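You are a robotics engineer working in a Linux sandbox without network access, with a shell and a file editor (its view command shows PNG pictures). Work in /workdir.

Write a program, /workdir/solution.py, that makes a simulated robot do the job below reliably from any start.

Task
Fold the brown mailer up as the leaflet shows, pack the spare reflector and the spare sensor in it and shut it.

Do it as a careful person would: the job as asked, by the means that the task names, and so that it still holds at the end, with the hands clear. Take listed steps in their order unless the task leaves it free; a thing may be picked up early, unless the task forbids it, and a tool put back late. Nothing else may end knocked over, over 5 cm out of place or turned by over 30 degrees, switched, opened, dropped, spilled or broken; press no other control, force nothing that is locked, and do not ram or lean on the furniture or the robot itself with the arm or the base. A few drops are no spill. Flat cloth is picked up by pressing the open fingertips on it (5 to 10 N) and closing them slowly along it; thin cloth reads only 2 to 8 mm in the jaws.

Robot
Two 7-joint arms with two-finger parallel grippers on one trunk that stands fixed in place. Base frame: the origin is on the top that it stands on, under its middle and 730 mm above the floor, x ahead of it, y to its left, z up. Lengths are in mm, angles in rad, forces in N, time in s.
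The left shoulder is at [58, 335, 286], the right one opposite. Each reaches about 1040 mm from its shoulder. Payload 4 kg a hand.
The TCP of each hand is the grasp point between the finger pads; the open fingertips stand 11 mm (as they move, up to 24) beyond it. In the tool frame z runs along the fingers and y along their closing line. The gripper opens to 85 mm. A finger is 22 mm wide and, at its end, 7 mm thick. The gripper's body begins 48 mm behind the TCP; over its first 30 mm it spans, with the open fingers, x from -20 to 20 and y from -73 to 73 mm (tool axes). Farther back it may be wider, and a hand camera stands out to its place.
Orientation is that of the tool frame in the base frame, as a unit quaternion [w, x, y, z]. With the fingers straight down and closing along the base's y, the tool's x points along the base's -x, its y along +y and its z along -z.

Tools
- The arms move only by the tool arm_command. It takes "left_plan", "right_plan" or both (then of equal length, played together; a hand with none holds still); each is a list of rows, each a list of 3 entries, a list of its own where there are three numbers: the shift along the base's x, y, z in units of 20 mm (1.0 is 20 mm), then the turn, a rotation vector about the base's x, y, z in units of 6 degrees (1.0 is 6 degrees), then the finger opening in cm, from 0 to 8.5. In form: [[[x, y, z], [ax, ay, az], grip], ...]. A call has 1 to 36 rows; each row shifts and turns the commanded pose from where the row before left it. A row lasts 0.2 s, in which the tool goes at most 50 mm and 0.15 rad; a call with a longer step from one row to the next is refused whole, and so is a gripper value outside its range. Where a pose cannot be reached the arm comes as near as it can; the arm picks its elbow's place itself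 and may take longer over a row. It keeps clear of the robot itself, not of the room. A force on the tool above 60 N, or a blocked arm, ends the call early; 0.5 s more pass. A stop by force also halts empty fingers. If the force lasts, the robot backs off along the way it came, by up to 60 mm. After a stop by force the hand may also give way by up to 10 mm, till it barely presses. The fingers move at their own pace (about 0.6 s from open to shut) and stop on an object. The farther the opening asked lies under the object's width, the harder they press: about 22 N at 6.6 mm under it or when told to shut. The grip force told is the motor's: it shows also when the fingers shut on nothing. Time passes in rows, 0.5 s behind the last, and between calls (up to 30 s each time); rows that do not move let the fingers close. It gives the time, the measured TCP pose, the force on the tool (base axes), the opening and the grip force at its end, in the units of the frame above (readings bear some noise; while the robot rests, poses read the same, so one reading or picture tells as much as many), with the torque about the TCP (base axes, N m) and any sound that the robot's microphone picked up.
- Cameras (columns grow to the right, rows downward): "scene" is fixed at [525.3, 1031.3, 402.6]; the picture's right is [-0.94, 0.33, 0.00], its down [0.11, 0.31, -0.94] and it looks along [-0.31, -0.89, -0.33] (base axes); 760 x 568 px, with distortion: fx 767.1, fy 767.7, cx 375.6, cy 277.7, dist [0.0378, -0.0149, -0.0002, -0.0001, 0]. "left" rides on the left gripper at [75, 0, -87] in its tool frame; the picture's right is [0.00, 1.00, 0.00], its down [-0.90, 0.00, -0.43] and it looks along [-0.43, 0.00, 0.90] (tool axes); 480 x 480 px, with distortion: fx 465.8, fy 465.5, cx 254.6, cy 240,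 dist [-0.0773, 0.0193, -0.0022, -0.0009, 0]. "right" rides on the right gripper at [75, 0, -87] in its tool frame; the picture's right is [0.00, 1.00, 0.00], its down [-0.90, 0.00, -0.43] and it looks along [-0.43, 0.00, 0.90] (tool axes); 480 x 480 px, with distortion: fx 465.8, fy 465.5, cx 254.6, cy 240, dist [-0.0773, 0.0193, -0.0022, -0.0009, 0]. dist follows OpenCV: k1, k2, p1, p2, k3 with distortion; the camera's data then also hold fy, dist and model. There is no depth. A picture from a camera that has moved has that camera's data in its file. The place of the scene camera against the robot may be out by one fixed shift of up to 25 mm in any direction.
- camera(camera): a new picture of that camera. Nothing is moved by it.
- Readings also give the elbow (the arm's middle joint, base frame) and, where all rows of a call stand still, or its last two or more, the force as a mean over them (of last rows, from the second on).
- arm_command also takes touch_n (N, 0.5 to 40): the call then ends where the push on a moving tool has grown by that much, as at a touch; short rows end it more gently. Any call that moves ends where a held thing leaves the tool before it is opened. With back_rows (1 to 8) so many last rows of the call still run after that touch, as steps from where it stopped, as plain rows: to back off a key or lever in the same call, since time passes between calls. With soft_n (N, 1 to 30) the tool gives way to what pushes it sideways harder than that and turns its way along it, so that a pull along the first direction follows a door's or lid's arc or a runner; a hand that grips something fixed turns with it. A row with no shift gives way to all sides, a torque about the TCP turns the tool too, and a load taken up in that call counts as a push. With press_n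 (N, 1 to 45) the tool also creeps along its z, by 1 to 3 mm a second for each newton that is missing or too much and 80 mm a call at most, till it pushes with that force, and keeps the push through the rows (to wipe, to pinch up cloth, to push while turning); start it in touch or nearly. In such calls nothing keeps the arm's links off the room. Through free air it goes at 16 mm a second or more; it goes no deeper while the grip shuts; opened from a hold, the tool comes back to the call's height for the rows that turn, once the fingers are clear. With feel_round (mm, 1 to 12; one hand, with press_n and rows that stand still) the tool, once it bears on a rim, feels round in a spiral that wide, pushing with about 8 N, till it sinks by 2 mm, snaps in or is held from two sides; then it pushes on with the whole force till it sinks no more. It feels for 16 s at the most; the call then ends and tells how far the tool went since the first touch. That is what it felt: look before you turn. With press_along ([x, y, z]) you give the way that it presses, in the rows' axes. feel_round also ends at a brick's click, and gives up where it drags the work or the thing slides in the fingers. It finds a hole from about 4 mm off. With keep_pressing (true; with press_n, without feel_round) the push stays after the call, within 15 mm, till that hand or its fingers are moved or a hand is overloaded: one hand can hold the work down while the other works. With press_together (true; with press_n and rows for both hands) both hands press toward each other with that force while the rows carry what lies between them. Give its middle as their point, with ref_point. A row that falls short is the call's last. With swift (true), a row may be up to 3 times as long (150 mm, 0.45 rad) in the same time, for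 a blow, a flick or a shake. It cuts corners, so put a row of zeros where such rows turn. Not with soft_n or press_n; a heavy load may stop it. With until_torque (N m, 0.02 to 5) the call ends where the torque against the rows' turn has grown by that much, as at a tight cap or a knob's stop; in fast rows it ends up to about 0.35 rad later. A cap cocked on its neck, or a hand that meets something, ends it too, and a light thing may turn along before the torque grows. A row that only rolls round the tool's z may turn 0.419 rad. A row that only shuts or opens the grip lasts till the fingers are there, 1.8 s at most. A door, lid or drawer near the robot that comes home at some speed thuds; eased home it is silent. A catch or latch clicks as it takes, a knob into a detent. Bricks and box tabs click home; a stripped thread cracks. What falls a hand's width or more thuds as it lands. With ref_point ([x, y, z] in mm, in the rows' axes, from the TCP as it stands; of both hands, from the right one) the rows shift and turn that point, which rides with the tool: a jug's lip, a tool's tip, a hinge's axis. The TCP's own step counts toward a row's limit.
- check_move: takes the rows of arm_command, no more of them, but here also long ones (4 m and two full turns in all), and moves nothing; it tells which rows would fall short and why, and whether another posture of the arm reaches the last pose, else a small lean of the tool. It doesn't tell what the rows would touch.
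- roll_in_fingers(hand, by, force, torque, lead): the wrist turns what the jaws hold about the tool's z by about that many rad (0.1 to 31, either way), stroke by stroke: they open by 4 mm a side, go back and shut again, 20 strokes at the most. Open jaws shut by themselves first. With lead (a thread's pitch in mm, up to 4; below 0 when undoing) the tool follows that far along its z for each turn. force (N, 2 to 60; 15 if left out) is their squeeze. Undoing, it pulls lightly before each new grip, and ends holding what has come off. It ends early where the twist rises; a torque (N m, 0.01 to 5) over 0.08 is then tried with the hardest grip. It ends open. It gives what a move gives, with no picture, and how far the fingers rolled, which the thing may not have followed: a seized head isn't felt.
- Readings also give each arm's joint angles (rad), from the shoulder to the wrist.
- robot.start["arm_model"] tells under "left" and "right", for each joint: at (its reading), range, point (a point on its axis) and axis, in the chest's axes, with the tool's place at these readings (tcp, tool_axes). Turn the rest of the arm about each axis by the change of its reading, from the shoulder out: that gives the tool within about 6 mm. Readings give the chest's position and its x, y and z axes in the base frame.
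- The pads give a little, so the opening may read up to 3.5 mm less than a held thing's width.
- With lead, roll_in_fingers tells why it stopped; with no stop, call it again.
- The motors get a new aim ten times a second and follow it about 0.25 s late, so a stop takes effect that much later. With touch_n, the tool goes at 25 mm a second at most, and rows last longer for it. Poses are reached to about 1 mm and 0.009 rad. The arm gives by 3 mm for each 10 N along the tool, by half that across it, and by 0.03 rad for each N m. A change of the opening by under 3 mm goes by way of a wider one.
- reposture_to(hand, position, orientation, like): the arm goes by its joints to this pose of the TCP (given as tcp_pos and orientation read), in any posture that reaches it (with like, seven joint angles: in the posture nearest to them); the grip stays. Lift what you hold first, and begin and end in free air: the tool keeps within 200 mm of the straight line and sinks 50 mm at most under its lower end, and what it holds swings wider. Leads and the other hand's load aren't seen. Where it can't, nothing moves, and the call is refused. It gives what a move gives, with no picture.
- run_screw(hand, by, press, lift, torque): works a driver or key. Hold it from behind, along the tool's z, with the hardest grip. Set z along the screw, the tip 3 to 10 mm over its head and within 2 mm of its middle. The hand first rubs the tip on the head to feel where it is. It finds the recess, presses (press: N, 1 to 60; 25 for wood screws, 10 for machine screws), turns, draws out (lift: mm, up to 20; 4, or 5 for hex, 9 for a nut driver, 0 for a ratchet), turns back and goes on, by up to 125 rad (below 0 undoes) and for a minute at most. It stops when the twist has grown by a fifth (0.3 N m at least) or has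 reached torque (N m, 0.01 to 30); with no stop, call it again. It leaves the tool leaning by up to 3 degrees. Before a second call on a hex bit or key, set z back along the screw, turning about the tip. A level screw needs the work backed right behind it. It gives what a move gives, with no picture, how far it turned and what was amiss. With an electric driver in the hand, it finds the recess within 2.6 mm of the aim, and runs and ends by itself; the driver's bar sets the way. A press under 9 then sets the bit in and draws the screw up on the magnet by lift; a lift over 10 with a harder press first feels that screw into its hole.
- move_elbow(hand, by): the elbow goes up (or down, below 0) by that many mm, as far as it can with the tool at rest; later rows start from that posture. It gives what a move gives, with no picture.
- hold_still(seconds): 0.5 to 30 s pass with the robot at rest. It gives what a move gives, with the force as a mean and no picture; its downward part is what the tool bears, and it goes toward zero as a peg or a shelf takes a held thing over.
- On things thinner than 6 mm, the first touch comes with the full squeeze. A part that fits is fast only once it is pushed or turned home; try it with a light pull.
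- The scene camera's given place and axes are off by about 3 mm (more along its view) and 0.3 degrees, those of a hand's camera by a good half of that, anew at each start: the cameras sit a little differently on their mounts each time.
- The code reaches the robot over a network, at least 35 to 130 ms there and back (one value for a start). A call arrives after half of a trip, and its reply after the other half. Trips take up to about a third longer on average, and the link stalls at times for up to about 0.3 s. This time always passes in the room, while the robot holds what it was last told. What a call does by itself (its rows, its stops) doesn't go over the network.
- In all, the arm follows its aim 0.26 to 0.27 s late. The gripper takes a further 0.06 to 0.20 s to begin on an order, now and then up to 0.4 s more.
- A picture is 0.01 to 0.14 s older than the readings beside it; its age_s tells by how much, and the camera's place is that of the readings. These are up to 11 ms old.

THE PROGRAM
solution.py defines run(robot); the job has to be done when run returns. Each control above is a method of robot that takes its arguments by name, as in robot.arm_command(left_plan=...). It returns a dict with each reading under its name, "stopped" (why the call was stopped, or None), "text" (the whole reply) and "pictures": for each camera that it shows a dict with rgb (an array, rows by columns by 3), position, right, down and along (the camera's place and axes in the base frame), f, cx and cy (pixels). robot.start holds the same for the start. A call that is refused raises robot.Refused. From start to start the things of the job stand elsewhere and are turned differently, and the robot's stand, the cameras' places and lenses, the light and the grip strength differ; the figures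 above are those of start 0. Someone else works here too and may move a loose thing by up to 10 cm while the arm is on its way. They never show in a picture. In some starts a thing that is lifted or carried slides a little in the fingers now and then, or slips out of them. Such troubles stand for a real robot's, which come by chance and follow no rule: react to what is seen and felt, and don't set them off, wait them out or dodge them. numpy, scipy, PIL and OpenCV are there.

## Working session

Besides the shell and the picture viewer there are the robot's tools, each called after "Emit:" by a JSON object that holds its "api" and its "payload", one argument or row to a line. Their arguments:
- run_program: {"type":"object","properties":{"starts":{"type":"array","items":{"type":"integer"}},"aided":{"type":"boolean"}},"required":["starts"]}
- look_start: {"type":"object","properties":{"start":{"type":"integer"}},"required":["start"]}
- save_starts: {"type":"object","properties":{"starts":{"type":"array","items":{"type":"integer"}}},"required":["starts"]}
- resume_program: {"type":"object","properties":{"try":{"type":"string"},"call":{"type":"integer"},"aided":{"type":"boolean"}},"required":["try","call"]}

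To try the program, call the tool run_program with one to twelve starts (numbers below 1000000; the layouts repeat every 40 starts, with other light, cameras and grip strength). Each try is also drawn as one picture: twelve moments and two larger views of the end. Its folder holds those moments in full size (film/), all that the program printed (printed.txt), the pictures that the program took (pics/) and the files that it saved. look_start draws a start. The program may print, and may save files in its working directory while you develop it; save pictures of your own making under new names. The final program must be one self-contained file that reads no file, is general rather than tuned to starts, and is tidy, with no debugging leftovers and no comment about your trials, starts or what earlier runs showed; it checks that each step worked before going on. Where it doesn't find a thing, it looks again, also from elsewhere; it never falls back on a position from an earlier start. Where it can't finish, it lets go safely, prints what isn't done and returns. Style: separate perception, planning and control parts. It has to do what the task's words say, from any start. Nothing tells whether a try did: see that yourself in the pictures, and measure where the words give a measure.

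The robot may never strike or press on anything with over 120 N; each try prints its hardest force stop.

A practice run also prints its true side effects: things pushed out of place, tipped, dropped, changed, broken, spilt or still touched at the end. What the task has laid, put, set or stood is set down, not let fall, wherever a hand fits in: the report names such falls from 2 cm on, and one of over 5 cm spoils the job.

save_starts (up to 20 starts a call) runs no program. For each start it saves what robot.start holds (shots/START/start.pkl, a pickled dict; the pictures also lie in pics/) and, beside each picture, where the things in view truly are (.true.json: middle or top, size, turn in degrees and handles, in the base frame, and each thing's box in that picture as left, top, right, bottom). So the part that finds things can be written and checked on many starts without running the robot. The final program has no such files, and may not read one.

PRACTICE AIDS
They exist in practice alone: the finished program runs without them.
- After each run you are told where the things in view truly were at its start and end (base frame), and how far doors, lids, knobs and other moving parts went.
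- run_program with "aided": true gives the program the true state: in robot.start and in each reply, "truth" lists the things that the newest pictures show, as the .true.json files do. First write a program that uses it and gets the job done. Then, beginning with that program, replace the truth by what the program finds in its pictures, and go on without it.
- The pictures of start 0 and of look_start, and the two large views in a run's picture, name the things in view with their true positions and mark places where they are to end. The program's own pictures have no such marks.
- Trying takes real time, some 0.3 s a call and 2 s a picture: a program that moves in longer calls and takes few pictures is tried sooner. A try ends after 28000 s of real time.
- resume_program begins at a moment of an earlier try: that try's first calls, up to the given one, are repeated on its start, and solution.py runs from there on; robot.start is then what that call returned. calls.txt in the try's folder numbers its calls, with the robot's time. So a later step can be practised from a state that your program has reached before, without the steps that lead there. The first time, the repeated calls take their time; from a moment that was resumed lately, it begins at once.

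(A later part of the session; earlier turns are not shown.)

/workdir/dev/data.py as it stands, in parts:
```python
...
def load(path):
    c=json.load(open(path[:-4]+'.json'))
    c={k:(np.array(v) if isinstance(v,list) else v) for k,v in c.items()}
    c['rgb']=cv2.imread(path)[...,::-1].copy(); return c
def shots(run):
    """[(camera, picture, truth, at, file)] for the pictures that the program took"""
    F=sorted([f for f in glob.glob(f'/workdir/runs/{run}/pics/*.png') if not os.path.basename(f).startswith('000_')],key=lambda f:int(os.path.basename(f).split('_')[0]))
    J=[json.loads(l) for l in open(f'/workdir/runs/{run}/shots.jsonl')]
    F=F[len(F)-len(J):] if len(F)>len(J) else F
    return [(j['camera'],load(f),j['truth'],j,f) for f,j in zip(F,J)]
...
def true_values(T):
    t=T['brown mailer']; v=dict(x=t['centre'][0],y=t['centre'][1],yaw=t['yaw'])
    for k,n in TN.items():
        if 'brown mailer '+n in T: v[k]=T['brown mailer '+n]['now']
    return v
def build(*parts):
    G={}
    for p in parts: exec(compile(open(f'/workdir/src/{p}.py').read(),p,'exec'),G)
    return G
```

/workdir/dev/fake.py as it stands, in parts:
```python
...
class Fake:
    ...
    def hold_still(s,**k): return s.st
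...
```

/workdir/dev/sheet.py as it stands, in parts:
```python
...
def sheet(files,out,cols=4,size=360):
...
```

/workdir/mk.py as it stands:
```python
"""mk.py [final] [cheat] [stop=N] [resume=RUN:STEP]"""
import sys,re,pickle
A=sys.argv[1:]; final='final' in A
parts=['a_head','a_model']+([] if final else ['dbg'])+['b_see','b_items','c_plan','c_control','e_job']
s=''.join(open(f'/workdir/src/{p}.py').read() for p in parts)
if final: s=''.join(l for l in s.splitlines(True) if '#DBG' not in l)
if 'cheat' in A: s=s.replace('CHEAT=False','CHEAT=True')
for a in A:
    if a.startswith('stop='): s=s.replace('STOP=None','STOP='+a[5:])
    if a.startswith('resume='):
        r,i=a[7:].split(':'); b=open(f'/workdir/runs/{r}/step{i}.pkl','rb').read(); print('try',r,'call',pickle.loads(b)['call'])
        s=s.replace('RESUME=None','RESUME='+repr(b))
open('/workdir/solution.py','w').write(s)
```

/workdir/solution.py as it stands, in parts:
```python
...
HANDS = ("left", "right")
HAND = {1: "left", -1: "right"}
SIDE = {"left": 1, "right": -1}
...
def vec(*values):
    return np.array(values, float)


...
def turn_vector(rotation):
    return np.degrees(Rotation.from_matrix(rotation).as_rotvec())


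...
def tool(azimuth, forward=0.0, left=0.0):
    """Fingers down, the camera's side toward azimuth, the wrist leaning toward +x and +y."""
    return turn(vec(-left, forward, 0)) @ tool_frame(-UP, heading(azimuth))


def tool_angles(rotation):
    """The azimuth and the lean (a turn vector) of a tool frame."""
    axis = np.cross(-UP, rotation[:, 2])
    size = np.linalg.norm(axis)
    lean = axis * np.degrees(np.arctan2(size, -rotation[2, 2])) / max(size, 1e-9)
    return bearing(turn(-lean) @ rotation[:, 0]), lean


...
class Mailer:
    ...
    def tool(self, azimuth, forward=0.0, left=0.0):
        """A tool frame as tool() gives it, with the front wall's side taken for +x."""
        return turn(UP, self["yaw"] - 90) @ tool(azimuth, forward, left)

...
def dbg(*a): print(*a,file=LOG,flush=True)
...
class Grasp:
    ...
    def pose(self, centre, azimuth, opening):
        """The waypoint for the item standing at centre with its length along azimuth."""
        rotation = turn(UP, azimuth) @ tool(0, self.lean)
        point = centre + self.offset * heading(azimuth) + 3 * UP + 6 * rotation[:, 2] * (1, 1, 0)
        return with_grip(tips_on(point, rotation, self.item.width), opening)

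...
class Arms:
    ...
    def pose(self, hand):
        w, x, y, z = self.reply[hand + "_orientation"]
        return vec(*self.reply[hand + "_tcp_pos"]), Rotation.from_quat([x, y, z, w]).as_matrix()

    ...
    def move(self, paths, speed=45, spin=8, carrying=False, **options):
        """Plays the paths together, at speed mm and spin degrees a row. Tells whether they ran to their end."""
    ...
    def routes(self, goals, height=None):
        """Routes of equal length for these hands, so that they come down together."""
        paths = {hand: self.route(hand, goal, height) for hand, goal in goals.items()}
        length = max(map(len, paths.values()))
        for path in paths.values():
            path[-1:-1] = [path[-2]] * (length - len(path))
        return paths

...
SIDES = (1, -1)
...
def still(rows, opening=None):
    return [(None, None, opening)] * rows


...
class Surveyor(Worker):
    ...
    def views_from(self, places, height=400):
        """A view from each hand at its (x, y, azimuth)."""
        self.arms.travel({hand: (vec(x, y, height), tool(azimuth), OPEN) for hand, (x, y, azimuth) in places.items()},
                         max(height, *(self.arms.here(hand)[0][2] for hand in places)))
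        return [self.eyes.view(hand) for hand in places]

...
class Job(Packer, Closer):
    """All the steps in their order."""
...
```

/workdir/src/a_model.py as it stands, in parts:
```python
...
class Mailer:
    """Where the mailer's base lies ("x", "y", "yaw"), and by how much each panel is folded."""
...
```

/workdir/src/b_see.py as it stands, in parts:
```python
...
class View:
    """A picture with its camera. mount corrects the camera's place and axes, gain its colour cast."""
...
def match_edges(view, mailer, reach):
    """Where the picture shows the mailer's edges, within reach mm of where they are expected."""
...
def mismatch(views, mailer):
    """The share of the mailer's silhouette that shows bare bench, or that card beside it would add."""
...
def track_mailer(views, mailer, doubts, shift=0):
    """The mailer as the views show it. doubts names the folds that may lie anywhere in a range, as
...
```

View /workdir/runs/041_start17/film.png

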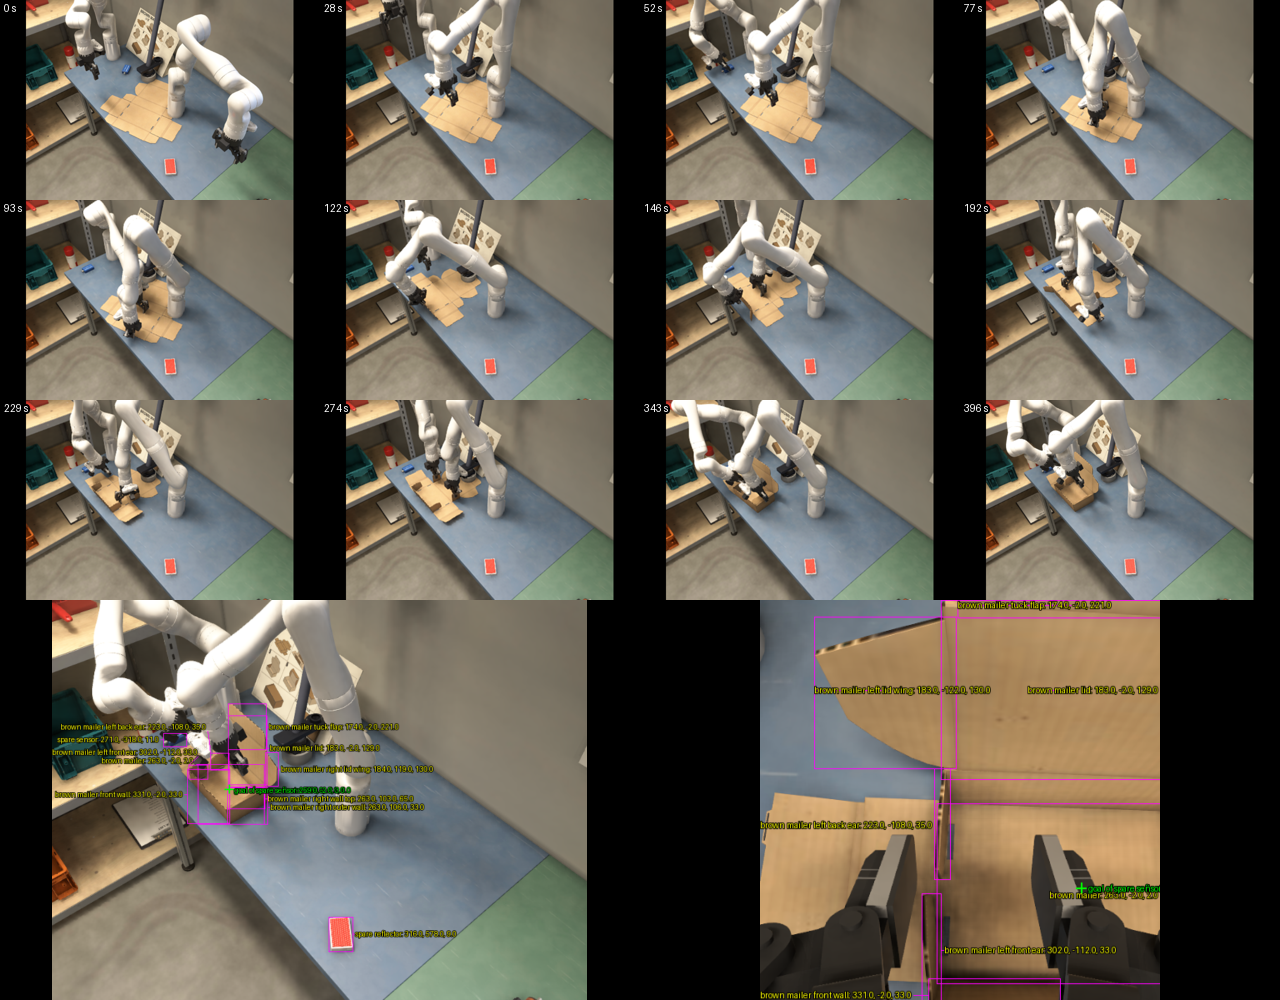

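```bash
cd /workdir && head -c 1500 runs/041_start1/calls.txt; echo; cat dev/lay.py | head -30; python3 - <<'E'
import pickle,json,glob,numpy as np
np.set_printoptions(precision=2,suppress=True,linewidth=200)
for s in range(40):
    try: st=pickle.load(open(f'shots/{s}/start.pkl','rb'))
    except Exception as e: print(s,e); continue
    T={}
    for f in glob.glob(f'shots/{s}/pics/*.true.json'):
        d=json.load(open(f))
        for t in (d if isinstance(d,list) else d.get('things',d.get('truth',[]))): T[t['name']]=t
    g=lambda n:(f"{T[n]['centre'][0]:.0f},{T[n]['centre'][1]:.0f},{T[n]['yaw']:.0f}" if n in T else '-')
    print(s,'M',g('brown mailer'),'R',g('spare reflector'),'S',g('spare sensor'),'| L',np.round(st['left_tcp_pos']).astype(int),round(st['left_joint angles'][6],1),'R',np.round(st['right_tcp_pos']).astype(int),round(st['right_joint angles'][6],1))
E
```

```text
1 1.5 s arm_command
2 3.6 s arm_command
3 4.5 s arm_command
4 5.3 s arm_command
5 6.2 s arm_command
6 7.1 s arm_command

import json,numpy as np
def truth(i):
    d=json.load(open(f'/workdir/shots/{i}/pics/000_scene.true.json'))
    d=d if isinstance(d,list) else d['things']
    return {t['name']:t for t in d}
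0 M 258,75,58 R 244,467,-116 S 95,-134,-32 | L [461 595 272] -2.4 R [374  35 281] 2.3
1 M 258,-129,106 R 48,200,-154 S 272,-446,-43 | L [542 -39 310] 2.4 R [ 460 -553  298] -2.4
2 M 209,-46,68 R 187,277,-41 S 290,-343,-157 | L [446 113 278] 2.4 R [ 437 -324  295] 2.4
3 M 177,94,-115 R 163,-202,-124 S 313,363,-155 | L [467 419 236] -2.6 R [376  26 253] 2.3
4 M 202,122,54 R 192,409,178 S 98,-193,-145 | L [476 515 332] -2.5 R [374  41 252] 2.3
5 M 275,-140,80 R 343,246,114 S 260,-510,31 | L [542 -39 283] 2.5 R [  98 -803  289] -1.4
6 M 254,68,56 R 290,352,-95 S 150,-247,-73 | L [509 367 314] -2.6 R [372 -54 320] 2.4
7 M 280,50,72 R 181,340,-16 S 208,-265,-126 | L [467 279 305] 2.6 R [ 438 -140  290] 2.5
8 M 229,-67,81 R 305,293,6 S 151,-409,-141 | L [368  78 328] 2.4 R [ 237 -628  250] -2.0
9 M 130,-121,-91 R 82,-558,98 S 257,226,43 | L [543 -16 306] 2.5 R [  62 -677  319] -1.6
10 M 227,-67,85 R 82,166,148 S 171,-426,168 | L [538 -81 318] 2.4 R [ 435 -493  251] -2.5
11 M 219,-35,91 R 278,355,46 S 183,-407,97 | L [444 120 316] 2.5 R [ 455 -296  303] 2.4
12 M 229,-113,77 R 176,210,5 S 216,-619,-33 | L [373 -51 278] 2.3 R [ 166 -662  280] -1.8
13 M 170,22,84 R 248,326,-58 S 293,-332,169 | L [424 178 320] 2.6 R [ 442 -127  254] 2.4
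14 M 279,33,102 R 207,354,82 S 159,-261,146 | L [411 206 283] 2.6 R [450 -94 271] 2.4
15 M 315,8,88 R 196,401,70 S 166,-242,0 | L [416 196 336] 2.6 R [ 445 -118  321] 2.4
16 M 250,-128,81 R 148,209,-46 S 297,-478,-171 | L [373 -53 233] 2.2 R [ 353 -535  342] -2.5
17 M 240,227,111 R 316,578,54 S 75,-145,36 | L [211 781 287] -1.8 R [376  10 264] 2.3
18 M 211,-67,115 R 198,237,70 S - | L [543  10 286] 2.5 R [ 457 -387  258] -2.4
19 M 209,-44,65 R 186,266,-73 S 289,-433,-125 | L [458  45 265] 2.4 R [ 435 -326  284] 2.4
20 M 222,-104,62 R 242,184,-63 S 252,-596,-68 | L [537 -80 315] 2.4 R [  69 -805  270] -1.4
21 M 280,-102,62 R 260,182,-165 S 208,-485,-14 | L [543   2 302] 2.4 R [ 522 -542  233] -2.4
22 M 184,-117,103 R 245,187,39 S -7,-519,66 | L [452 -86 257] 2.4 R [ 397 -501  292] -2.5
23 M 198,89,58 R 164,402,45 S 44,-241,2 | L [439 448 288] -2.5 R [371  60 310] 2.3
24 M 214,-132,75 R 268,199,180 S 243,-549,109 | L [369 -73 341] 2.2 R [ 398 -547  290] -2.4
25 M 233,-36,79 R 166,251,72 S 233,-366,72 | L [538  74 334] 2.5 R [ 442 -317  243] 2.3
26 M 212,-104,65 R 192,256,-45 S 255,-574,165 | L [376 -12 268] 2.3 R [  70 -806  242] -1.4
27 M 229,-114,54 R 276,234,114 S 235,-492,-118 | L [543 -27 295] 2.4 R [ 379 -499  320] -2.6
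28 M 265,1,74 R 208,393,162 S 223,-421,151 | L [428 169 254] 2.5 R [ 485 -246  241] 2.6
29 M 216,4,61 R 256,285,-178 S 238,-290,-83 | L [403 222 316] 2.5 R [ 437 -143  263] 2.4
30 M 259,-49,75 R 266,305,-40 S 179,-399,53 | L [448 101 263] 2.4 R [ 499 -287  263] 2.6
31 M 236,-22,84 R 197,371,123 S 184,-342,25 | L [430 161 288] 2.5 R [ 470 -272  337] 2.5
32 M 252,-150,55 R 57,186,77 S 202,-436,60 | L [374 -40 261] 2.2 R [ 432 -616  312] -2.3
33 M 256,28,56 R 269,371,109 S 191,-397,-174 | L [425 175 260] 2.5 R [ 505 -201  233] 2.5
34 M 204,-77,92 R 26,144,63 S 209,-450,-130 | L [372 -57 341] 2.1 R [ 407 -477  322] -2.6
35 M 304,-39,75 R 206,277,-20 S 365,-398,-124 | L [438 138 268] 2.5 R [ 479 -256  256] 2.6
36 M 190,-77,55 R 262,237,94 S 291,-421,-122 | L [456  60 240] 2.4 R [ 429 -403  340] -2.6
37 M 225,-83,67 R 260,292,49 S 186,-427,166 | L [376  18 260] 2.3 R [ 456 -450  239] -2.6
38 M 156,-20,76 R 180,308,159 S 262,-374,111 | L [439 135 269] 2.5 R [ 472 -271  273] 2.3
39 M 163,-11,69 R 198,362,-126 S 226,-341,69 | L [434 153 328] 2.5 R [ 486 -244  235] 2.6
```

```bash
cd /workdir && cat dev/data.py dev/sheet.py; ls runs/041_start38/pics | tail -8; python3 - <<'E'
import json
for i,l in enumerate(open('/workdir/runs/041_start38/shots.jsonl')):
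    d=json.loads(l); print(i,d['camera'],d['at'],d['call'],end='; ')
E
```

```text
import json,glob,os,cv2,numpy as np,pickle
def load(path):
    c=json.load(open(path[:-4]+'.json'))
    c={k:(np.array(v) if isinstance(v,list) else v) for k,v in c.items()}
    c['rgb']=cv2.imread(path)[...,::-1].copy(); return c
def shots(run):
    """[(camera, picture, truth, at, file)] for the pictures that the program took"""
    F=sorted([f for f in glob.glob(f'/workdir/runs/{run}/pics/*.png') if not os.path.basename(f).startswith('000_')],key=lambda f:int(os.path.basename(f).split('_')[0]))
    J=[json.loads(l) for l in open(f'/workdir/runs/{run}/shots.jsonl')]
    F=F[len(F)-len(J):] if len(F)>len(J) else F
    return [(j['camera'],load(f),j['truth'],j,f) for f,j in zip(F,J)]
TN={'front':'front wall','back':'back wall','lid':'lid','tuck':'tuck flap'}
for s,n in((1,'right'),(-1,'left')):
    for a,b in(('front ear','front ear'),('back ear','back ear'),('outer','outer wall'),('top','wall top'),('inner','inner wall'),('wing','lid wing')): TN[a,s]=n+' '+b
def true_values(T):
    t=T['brown mailer']; v=dict(x=t['centre'][0],y=t['centre'][1],yaw=t['yaw'])
    for k,n in TN.items():
        if 'brown mailer '+n in T: v[k]=T['brown mailer '+n]['now']
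    return v
def build(*parts):
    G={}
    for p in parts: exec(compile(open(f'/workdir/src/{p}.py').read(),p,'exec'),G)
    return G
import sys,glob,cv2,numpy as np
def sheet(files,out,cols=4,size=360):
    ims=[]
    for f in files:
        im=cv2.imread(f) if isinstance(f,str) else f
        h,w=im.shape[:2]; k=size/max(h,w); im=cv2.resize(im,(int(w*k),int(h*k)),interpolation=cv2.INTER_AREA)
        c=np.zeros((size,size,3),np.uint8); c[:im.shape[0],:im.shape[1]]=im
        if isinstance(f,str): cv2.putText(c,f.split('/')[-1][:-4],(3,14),0,0.45,(0,255,255),1)
        ims.append(c)
    while len(ims)%cols: ims.append(ims[0]*0)
    cv2.imwrite(out,np.vstack([np.hstack(ims[i:i+cols]) for i in range(0,len(ims),cols)]))
if __name__=='__main__':
    sheet(sys.argv[3:],'/workdir/pics/a.png',int(sys.argv[1]),int(sys.argv[2]))
221_left.json
221_left.png
222_right.json
222_right.png
252_left.json
252_left.png
253_right.json
253_right.png
0 left views_from:1080 2; 1 right views_from:1080 3; 2 left views_from:1080 5; 3 right views_from:1080 6; 4 left views_from:1080 8; 5 right views_from:1080 9; 6 right fetch_blank:1279 14; 7 right fetch_blank:1285 21; 8 right fold_front_wall:1309 31; 9 left fold_front_wall:1319 37; 10 right fold_front_wall:1319 38; 11 left crease_side:1329 41; 12 left crease_side:1346 57; 13 right crease_side:1346 58; 14 right crease_side:1329 65; 15 left crease_side:1346 81; 16 right crease_side:1346 82; 17 left raise_back_wall:1384 96; 18 right close_second_side:1463 123; 19 left close_second_side:1466 147; 20 right close_second_side:1466 148; 21 left approach:1164 152; 22 left transfer:1203 159; 23 right approach:1164 163; 24 right transfer:1203 170; 25 left prepare_lid:1573 172; 26 right prepare_lid:1573 173; 27 left crease_tuck:1496 183; 28 right crease_tuck:1496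 184; 29 left shut_lid:1550 211; 30 right shut_lid:1550 212; 
```

```bash
cd /workdir && python3 - <<'E'
import sys; sys.path.insert(0,'dev')
from data import *; from sheet import sheet
S=shots('041_start38')
sheet([S[i][4] for i in (12,13,15,16,17,18,19,20,25,27,29,30)],'pics/a.png',4,380)
E
```

```text
(no output)
```

View /workdir/pics/a.png

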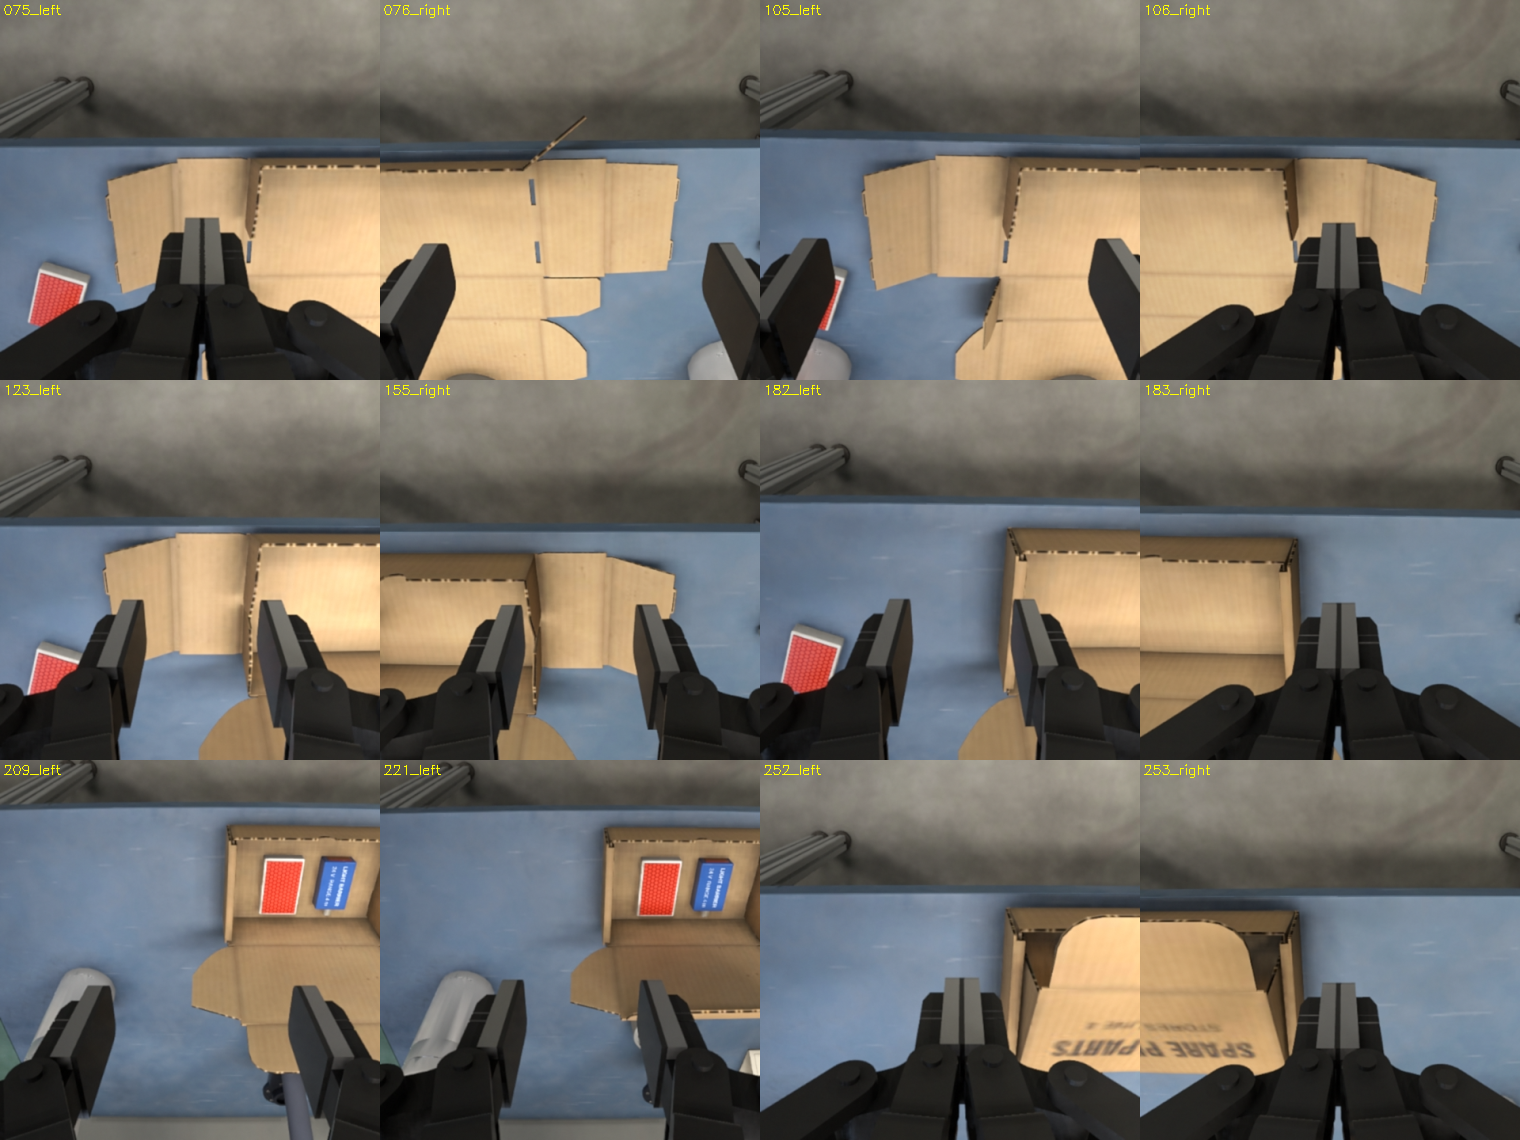

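```bash
cd /workdir && rm -f step*.pkl log.txt && python3 - <<'E'
s=open('mk.py').read()
s=s.replace("open('/workdir/solution.py','w')","for a in A:\n    if a.startswith('exp='): s+='\\n'+open('/workdir/dev/'+a[4:]+'.py').read()\nopen('/workdir/solution.py','w')")
open('mk.py','w').write(s)
E
cat > dev/x1.py <<'E'
def run(robot):
    job=Job(robot); A=job.arms
    J=lambda h:np.round(A.reply[h+'_joint angles'],2).tolist()
    def st(t=''):
        dbg(t,*[f"{h} {np.round(A.pose(h)[0],1)} az{tool_angles(A.pose(h)[1])[0]:.0f} el{np.round(A.reply[h+'_elbow'])} {J(h)}" for h in HANDS],'clock',A.reply['clock'])
    st('start')
    try: job.views_from({HAND[s]:(300,s*240,-s*90) for s in SIDES})
    except StepFailed as e: dbg(e); dbg(A.reply['text'])
    st('after')
    for h in HANDS:
        s=SIDE[h]; p=vec(350,s*300,300); R=tool(0); q=Rotation.from_matrix(R).as_quat()
        try:
            A.reply=robot.reposture_to(hand=h,position=p.tolist(),orientation=[q[3],*q[:3]],like=[0.1,0.1,0,1.8,0,1.2,-0.1])
            dbg(A.reply['text'][:300])
        except robot.Refused as e: dbg('refused',e)
        A.aim[h]=(p,R); st('reposture')
    A.reply=robot.hold_still(seconds=1); st('still')
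    rng=np.random.default_rng(0)
    for i in range(10):
        g={HAND[s]:(vec(rng.uniform(300,400),s*rng.uniform(110,250),rng.uniform(60,200)),tool(s*rng.uniform(-90,90),rng.uniform(0,20)),0) for s in SIDES}
        A.move({h:p+p[-1:]*(3 if i%2 else 0) for h,p in A.routes(g,220).items()})
        E=lambda:[f"{h[0]} {np.round(A.pose(h)[0]-g[h][0],1)} {np.round(turn_vector(A.pose(h)[1]@g[h][1].T),1)}" for h in HANDS]
        dbg(' end  ',*E()); A.reply=robot.hold_still(seconds=1); dbg(' still',*E())
        if i%3==0: A.move({h:still(2) for h in HANDS}); dbg(' zero ',*E())
    st('before 180')
    for az in (180,0,180,0):
        A.move(A.routes({HAND[s]:(vec(240,s*105,120),tool(az,40 if az else 0),0) for s in SIDES},200)); st(f'az{az}')
    for h in HANDS:
        A.reply=robot.move_elbow(hand=h,by=200); dbg(A.reply['text'][:200]); st('elbow')
E
python3 mk.py exp=x1
```

```text
(no output)
```

Emit:
{"api": "run_program", "payload": {
  "starts": [1],
  "aided": true
}}

```text
start 1: the program ran to its end; ended at 120 s after 36 calls; force stops 0; side effects: none; picture: runs/042_start1/film.png
truly, at the start (base frame, mm): brown mailer middle [258.0, -129.0, 2.0], turned 106.0 degrees; spare reflector middle [48.0, 200.0, 9.0], turned -154.0 degrees; brown mailer inside top [254.0, -130.0, 3.0], turned 106.0 degrees; spare sensor middle [272.0, -446.0, 11.0], turned -43.0 degrees; brown mailer front wall middle [352.0, -103.0, 2.0], turned to 0.0 degrees (shut 90.0, open 0.0); brown mailer right front ear middle [315.0, 27.0, 2.0], turned to -0.0 degrees (shut 90.0, open 0.0); brown mailer left front ear middle [388.0, -233.0, 2.0], turned to -0.0 degrees (shut 90.0, open 0.0); brown mailer left inner wall middle [314.0, -330.0, 2.0], turned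 to 0.0 degrees (shut 90.0, open 0.0); brown mailer left wall top middle [305.0, -297.0, 2.0], turned to 0.0 degrees (shut 90.0, open 0.0); dustpan middle [420.0, -950.0, 399.0], turned -90.0 degrees; brown mailer left outer wall middle [296.0, -264.0, 2.0], turned to 0.0 degrees (shut 90.0, open 0.0); lid middle [280.0, -860.0, 22.0], turned -90.0 degrees; brown mailer right outer wall middle [220.0, 6.0, 2.0], turned to 0.0 degrees (shut 90.0, open 0.0)
truly, at the end (base frame, mm): brown mailer middle [258.0, -129.0, 2.0], turned 106.0 degrees; spare reflector middle [48.0, 200.0, 9.0], turned -154.0 degrees; brown mailer inside top [254.0, -130.0, 3.0], turned 106.0 degrees; spare sensor middle [272.0, -446.0, 11.0], turned -43.0 degrees; brown mailer right inner wall middle [202.0, 72.0, 2.0], turned to 0.0 degrees (shut 90.0, open 0.0); brown mailer right wall top middle [211.0, 39.0, 2.0], turned to 0.0 degrees (shut 90.0, open 0.0); brown mailer back wall middle [163.0, -155.0, 2.0], turned to -0.0 degrees (shut 90.0, open 0.0); brown mailer right outer wall middle [220.0, 6.0, 2.0], turned to 0.0 degrees (shut 90.0, open 0.0); brown mailer right front ear middle [315.0, 27.0, 2.0], turned to -0.0 degrees (shut 90.0, open 0.0); brown mailer front wall middle [352.0, -103.0, 2.0], turned to 0.0 degrees (shut 90.0, open 0.0); brown mailer right back ear middle [129.0, -25.0, 2.0], turned to 0.0 degrees (shut 90.0, open 0.0); brown mailer left outer wall middle [296.0, -264.0, 2.0], turned to 0.0 degrees (shut 90.0, open 0.0); brown mailer left back ear middle [201.0, -285.0, 2.0], turned to 0.0 degrees (shut 90.0, open 0.0); brown mailer lid middle [71.0, -181.0, 2.0], turned to -0.0 degrees (shut 90.0, open 0.0); brown mailer left front ear middle [388.0, -233.0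, 2.0], turned to -0.0 degrees (shut 90.0, open 0.0); brown mailer left wall top middle [305.0, -297.0, 2.0], turned to 0.0 degrees (shut 90.0, open 0.0)
truly, parts that move: brown mailer front wall turns from 90 (shut) to 0 (open) degrees: 0 at the start, 0 to 0 on the way, 0 at the end; brown mailer right front ear turns from 90 (shut) to 0 (open) degrees: -0 at the start, -0 to -0 on the way, -0 at the end; brown mailer left front ear turns from 90 (shut) to 0 (open) degrees: -0 at the start, -0 to -0 on the way, -0 at the end; brown mailer left inner wall turns from 90 (shut) to 0 (open) degrees: 0 at the start, 0 to 0 on the way, 0 at the end; brown mailer left wall top turns from 90 (shut) to 0 (open) degrees: 0 at the start, 0 to 0 on the way, 0 at the end; brown mailer left outer wall turns from 90 (shut) to 0 (open) degrees: 0 at the start, 0 to 0 on the way, 0 at the end; brown mailer right outer wall turns from 90 (shut) to 0 (open) degrees: 0 at the start, 0 to 0 on the way, 0 at the end; brown mailer right inner wall turns from 90 (shut) to 0 (open) degrees: 0 at the start, 0 to 0 on the way, 0 at the end
```

```bash
cd /workdir && cut -c1-420 runs/042_start1/log.txt | grep -v '^#'
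```

```text
start left [541.9 -39.4 310.2] az180 el[307. 168. 585.] [0.6, 0.78, -0.17, 0.68, 0.12, 1.68, 2.44] right [ 459.7 -553.3  298.1] az180 el[ 221. -356.  673.] [-0.13, 0.39, 0.57, 1.44, -0.21, 1.36, -2.43] clock 0.0
the left hand could not reach its place
clock: 3.5
left_tcp_pos: [540.1, -38.9, 389.1]
left_orientation: [0.002, 0.0, 1.0, -0.003]
left_contact_force: [0.2, -0.1, -0.3]
left_mean force: [-0.05, -0.18, 0.01]
left_wrist_torque: [0.0, 0.01, 0.02]
left_opening: 85.1
left_finger_force: 0.1
left_joint angles: [0.649, 0.885, -0.016, 0.204, 0.012, 2.047, 2.487]
left_elbow: [321.3, 137.1, 552.3]
right_tcp_pos: [446.4, -527.6, 399.7]
right_orientation: [0.0, -0.195, 0.981, 0.001]
right_contact_force: [0.0, -0.6, 1.3]
right_mean force: [0.03, -0.21, -0.18]
right_wrist_torque: [-0.03, 0.02, 0.01]
right_opening: 85.2
right_finger_force: 0.0
right_joint angles: [-0.134, 0.302, 0.51, 1.229, -0.148, 1.648, -2.136]
right_elbow: [186.6, -352.8, 688.4]
left joints allow a turn about the tool's z of: [0.524, -5.585]
right joints allow a turn about the tool's z of: [1.047, -5.411]
chest position: [0.0, 0.1, 285.8]
chest axes: [[1.0, 0.0, 0.0], [0.0, 1.0, 0.0], [0.0, 0.0, 1.0]]
after left [540.1 -38.9 389.1] az180 el[321. 137. 552.] [0.65, 0.88, -0.02, 0.2, 0.01, 2.05, 2.49] right [ 446.4 -527.6  399.7] az-158 el[ 187. -353.  688.] [-0.13, 0.3, 0.51, 1.23, -0.15, 1.65, -2.14] clock 3.5
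clock: 11.8
left_tcp_pos: [350.3, 300.0, 300.0]
left_orientation: [0.001, 1.0, -0.001, 0.001]
left_contact_force: [-0.3, -0.3, -0.3]
left_wrist_torque: [-0.03, 0.01, -0.01]
left_opening: 85.1
left_finger_force: 0.1
left_joint angles: [0.134, -0.021, 0.037, 1.904, -0.002, 1.255, -0.094]
left_elbow: [
reposture left [350.3 300.  300. ] az-0 el[ 52. 335. 708.] [0.13, -0.02, 0.04, 1.9, -0.0, 1.25, -0.09] right [ 446.4 -527.5  399.8] az-158 el[ 187. -353.  688.] [-0.13, 0.3, 0.51, 1.23, -0.15, 1.65, -2.14] clock 11.8
clock: 18.6
left_tcp_pos: [350.3, 300.0, 300.0]
left_orientation: [0.001, 1.0, -0.002, 0.001]
left_contact_force: [0.1, 0.6, 0.7]
left_wrist_torque: [-0.04, -0.01, -0.02]
left_opening: 85.1
left_finger_force: 0.1
left_joint angles: [0.134, -0.021, 0.037, 1.904, -0.002, 1.255, -0.094]
left_elbow: [51
reposture left [350.3 300.  300. ] az-0 el[ 52. 333. 708.] [0.13, -0.02, 0.04, 1.9, -0.0, 1.25, -0.09] right [ 349.9 -299.9  299.8] az-0 el[  51. -334.  705.] [0.1, -0.02, 0.0, 1.9, 0.0, 1.25, -0.1] clock 18.6
still left [350.3 300.  300. ] az-0 el[ 52. 333. 708.] [0.13, -0.02, 0.04, 1.9, -0.0, 1.25, -0.09] right [ 350.  -300.   299.9] az-0 el[  51. -334.  705.] [0.1, -0.02, 0.0, 1.9, 0.0, 1.25, -0.1] clock 20.2
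 end   l [-0.7 -1.4 -0.9] [ 0.1  0.1 -0. ] r [-0.1 -0.2 -0.1] [ 0.1  0.2 -0.2]
 still l [-0.8 -1.4 -0.2] [-0.  -0.1 -0. ] r [ 0.  -0.2  0.2] [ 0.1  0.1 -0.2]
 zero  l [-0.8 -1.4 -0.3] [-0.  -0.1 -0. ] r [ 0.  -0.2  0.2] [ 0.1  0.1 -0.2]
 end   l [-0.1 -0.7 -0. ] [-0.2  0.2 -0.2] r [ 0.3  1.2 -0.4] [-0.  -0.1  0.2]
 still l [-0.1 -0.7 -0. ] [-0.2  0.2 -0.2] r [ 0.3  1.2 -0.4] [-0.  -0.1  0.1]
 end   l [-0.   0.6  0.7] [-0.1  0.3  0.1] r [-0.3 -0.3 -0.9] [-0.   0.1 -0. ]
 still l [-0.   0.5  0.6] [-0.1  0.2  0.1] r [-0.3 -0.3 -0.7] [-0.1 -0.  -0. ]
 end   l [0.7 0.2 0.6] [-0.  -0.  -0.2] r [-0.1 -0.3 -0.5] [-0.1  0.2  0. ]
 still l [0.8 0.2 0.6] [-0.  -0.  -0.2] r [-0.1 -0.3 -0.5] [-0.1  0.2  0. ]
 zero  l [0.8 0.2 0.6] [-0.  -0.  -0.2] r [-0.1 -0.2 -0.5] [-0.1  0.2  0. ]
 end   l [-0.9  0.  -0.3] [-0.   0.2  0.2] r [-0.7 -0.8 -0.6] [ 0.2 -0.   0.2]
 still l [-1.   0.  -0.4] [-0.1  0.1  0.2] r [-0.6 -0.6 -0.1] [ 0.3 -0.2  0. ]
 end   l [-0.6 -0.7 -0.4] [-0.1  0.  -0.1] r [-0.9 -1.2 -1.1] [ 0.1 -0.2 -0.1]
 still l [-0.5 -0.7 -0.4] [-0.1  0.  -0.1] r [-0.9 -1.2 -1. ] [ 0.1 -0.2 -0.1]
 end   l [-0.4  1.2  0.5] [ 0.   0.2 -0.1] r [-0.7 -0.3 -0.3] [ 0.2 -0.2 -0. ]
 still l [-0.3  1.1  1.2] [ 0.   0.  -0.1] r [-0.7 -0.3  0. ] [ 0.2 -0.2 -0. ]
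 zero  l [-0.3  1.1  1.1] [ 0.   0.  -0.1] r [-0.7 -0.3  0. ] [ 0.2 -0.2 -0. ]
 end   l [ 0.3  0.2 -0.2] [ 0.  -0.2 -0.1] r [-0.  -0.8 -0. ] [-0.   0.3 -0.2]
 still l [ 0.4  0.2 -0.1] [ 0.  -0.2 -0.1] r [-0.  -0.7  0.1] [ 0.   0.2 -0.2]
 end   l [ 0.6 -1.2  0.6] [-0.1  0.1 -0.1] r [-0.7  0.2 -0.4] [-0.1 -0.1 -0.3]
 still l [ 0.1 -0.7  0.1] [-0.1 -0.1 -0.1] r [-1.2 -0.1 -0.2] [-0.1 -0.1 -0.3]
 end   l [-1.   0.5  1.2] [ 0.1  0.  -0.1] r [-1.1 -1.1 -0.5] [-0.   0.2 -0. ]
 still l [-0.9  0.5  1.2] [ 0.1  0.  -0.1] r [-1.1 -1.1 -0.5] [-0.   0.2 -0. ]
 zero  l [-0.9  0.5  1.3] [ 0.1  0.  -0.1] r [-1.1 -1.1 -0.5] [-0.   0.2 -0. ]
before 180 left [391.8 246.   63.4] az65 el[315. 246. 614.] [0.34, 0.68, 0.23, 1.86, -0.23, 0.96, -1.12] right [ 394.6 -131.9  195.7] az-70 el[ 243. -254.  658.] [0.41, 0.49, -0.04, 1.62, -0.11, 1.29, -1.62] clock 89.2
az180 left [239.7 105.2 119. ] az180 el[384. 339. 555.] [-0.01, 0.89, -0.88, 1.84, 0.16, 1.19, 2.22] right [ 237.2 -106.4  121.2] az180 el[ 431. -399.  472.] [-0.16, 1.12, -1.26, 1.85, 0.46, 1.29, 1.86] clock 98.4
az0 left [238.9 104.8 121.1] az-0 el[157. 262. 692.] [0.66, 0.29, -0.28, 2.26, 0.15, 0.61, -1.06] right [ 237.4 -106.2  119.6] az-0 el[ 175. -276.  683.] [0.48, 0.32, -0.51, 2.27, 0.28, 0.61, -1.21] clock 104.7
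az180 left [238.9 105.4 119.9] az-180 el[378. 339. 560.] [-0.0, 0.87, -0.86, 1.85, 0.14, 1.18, 2.24] right [ 238.7 -106.1  119.1] az180 el[ 429. -396.  474.] [-0.15, 1.12, -1.24, 1.84, 0.45, 1.28, 1.87] clock 111.1
az0 left [239.  105.2 119.6] az0 el[158. 261. 687.] [0.66, 0.29, -0.28, 2.27, 0.15, 0.6, -1.06] right [ 237.5 -106.6  119.2] az-0 el[ 173. -276.  684.] [0.48, 0.32, -0.51, 2.27, 0.27, 0.61, -1.2] clock 117.4
clock: 118.4
left_tcp_pos: [239.0, 105.4, 119.8]
left_orientation: [-0.001, 1.0, -0.001, 0.001]
left_contact_force: [-0.1, -0.2, 0.3]
left_wrist_torque: [0.03, 0.03, -0.02]
left_opening: 0.1
left_fing
elbow left [239.  105.4 119.8] az-0 el[157. 260. 690.] [0.66, 0.29, -0.28, 2.27, 0.15, 0.59, -1.06] right [ 237.5 -106.4  119.5] az0 el[ 176. -275.  687.] [0.48, 0.32, -0.51, 2.28, 0.27, 0.6, -1.2] clock 118.4
clock: 120.2
left_tcp_pos: [239.0, 105.4, 119.7]
left_orientation: [-0.001, 1.0, -0.001, 0.001]
left_contact_force: [0.3, -0.2, -0.2]
left_wrist_torque: [0.0, 0.02, 0.03]
left_opening: 0.1
left_finger
elbow left [239.  105.4 119.7] az-0 el[157. 261. 691.] [0.66, 0.29, -0.28, 2.27, 0.15, 0.59, -1.06] right [ 237.5 -106.5  119.1] az0 el[ 138. -251.  691.] [0.84, 0.27, -0.06, 2.29, 0.03, 0.58, -0.93] clock 120.2
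```

```bash
cd /workdir
cp -r src keep/src_041
cat > dev/t_track.py <<'E'
"""t_track.py [-v] [-k substr] RUN...: replays the glances"""
import sys,pickle,time; sys.path.insert(0,'/workdir/dev')
from data import *; from sheet import sheet
G=build('a_head','a_model'); G['DBG_FIT']=[]
for p in ('b_see',): exec(compile(open(f'/workdir/src/{p}.py').read(),p,'exec'),G)
globals().update({k:v for k,v in G.items() if not k.startswith('__')})
SH={'front':'F','back':'B','lid':'Lid','tuck':'T','x':'x','y':'y','yaw':'yaw'}
for s,n in((1,'r'),(-1,'l')):
    for a,c in(('front ear','fe'),('back ear','be'),('outer','O'),('top','T'),('inner','I'),('wing','W')): SH[a,s]=n+c
def tracks(run):
    f=open(f'/workdir/runs/{run}/tracks.pkl','rb'); S=shots(run)
    while 1:
        try: t=pickle.load(f)
        except EOFError: return
        t['views']=[View(S[i][0],S[i][1],t['mounts'][S[i][0]],t['gains'][S[i][0]]) for i in t['shots']]
        t['true']=true_values(S[t['shots'][-1]][2]); yield t
def overlay(v,m,true=None):
    im=np.clip(v.rgb,0,255).astype(np.uint8)[...,::-1].copy(); im=cv2.resize(im,None,fx=2,fy=2)
    for mm,c in ((m,(0,255,0)),):
        L=cv2.resize(render(v,mm).astype(np.uint8),im.shape[:2][::-1],interpolation=cv2.INTER_NEAREST)
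        im[cv2.morphologyEx(L,cv2.MORPH_GRADIENT,np.ones((2,2)))>0]=c
    for p in match_edges(v,m,3)[2]: cv2.circle(im,tuple(np.round(p*2+0.5).astype(int)),2,(0,0,255),-1)
    return im
if __name__=='__main__':
    A=sys.argv[1:]; key=A[A.index('-k')+1].split(',') if '-k' in A else ['']; ims=[]; E=[]
    for run in [a for a in A if '_start' in a]:
        for t in tracks(run):
            if not any(k in t['at'] for k in key): continue
            t0=time.time(); d=t['doubts'] or {}; m=track_mailer(t['views'],Mailer(t['values']),d,t['shift']); T=t['true']
            e=[m[k]-T[k] for k in('x','y','yaw')]; E.append(e)
            bad=[f"{SH[k]}:{m[k]:.0f}/{T[k]:.0f}" for k in T if k not in('x','y','yaw') and abs(m[k]-T[k])>(4 if k in d else 7)]
            if '-q' not in A or bad or max(map(abs,e))>1.7: print(run[-9:],t['at'][:18].ljust(18),f"{time.time()-t0:.0f}s mis={mismatch(t['views'],m):.3f}",' '.join(f'{x:5.1f}' for x in e),*bad)
            if '-v' in A: ims+=[overlay(v,m) for v in t['views']]
    E=np.array(E); print('n',len(E),'mean',E.mean(0).round(2),'sd',E.std(0).round(2))
    if ims: sheet(ims[:12],'/workdir/pics/a.png',min(len(ims),3 if len(ims)<7 else 4),520 if len(ims)<7 else 400)
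E
python3 - <<'E'
import sys; sys.path.insert(0,'dev')
from t_track import *
T=list(tracks('041_start38'))
ims=[]
for t in T:
    if t['at'].split(':')[0] in('close_second_side','prepare_lid','shut_lid'):
        v=t['views'][0]; im=np.clip(v.rgb,0,255).astype(np.uint8)[...,::-1].copy(); c=np.zeros_like(im); c[v.card]=(0,160,255); c[v.blue]=(255,80,0); c[(v.warmth>=0.85)&(v.rgb.max(2)>30)]=(0,0,255)
        ims+=[im,c]
sheet(ims,'pics/a.png',4,380)
E
```

```text
(no output)
```

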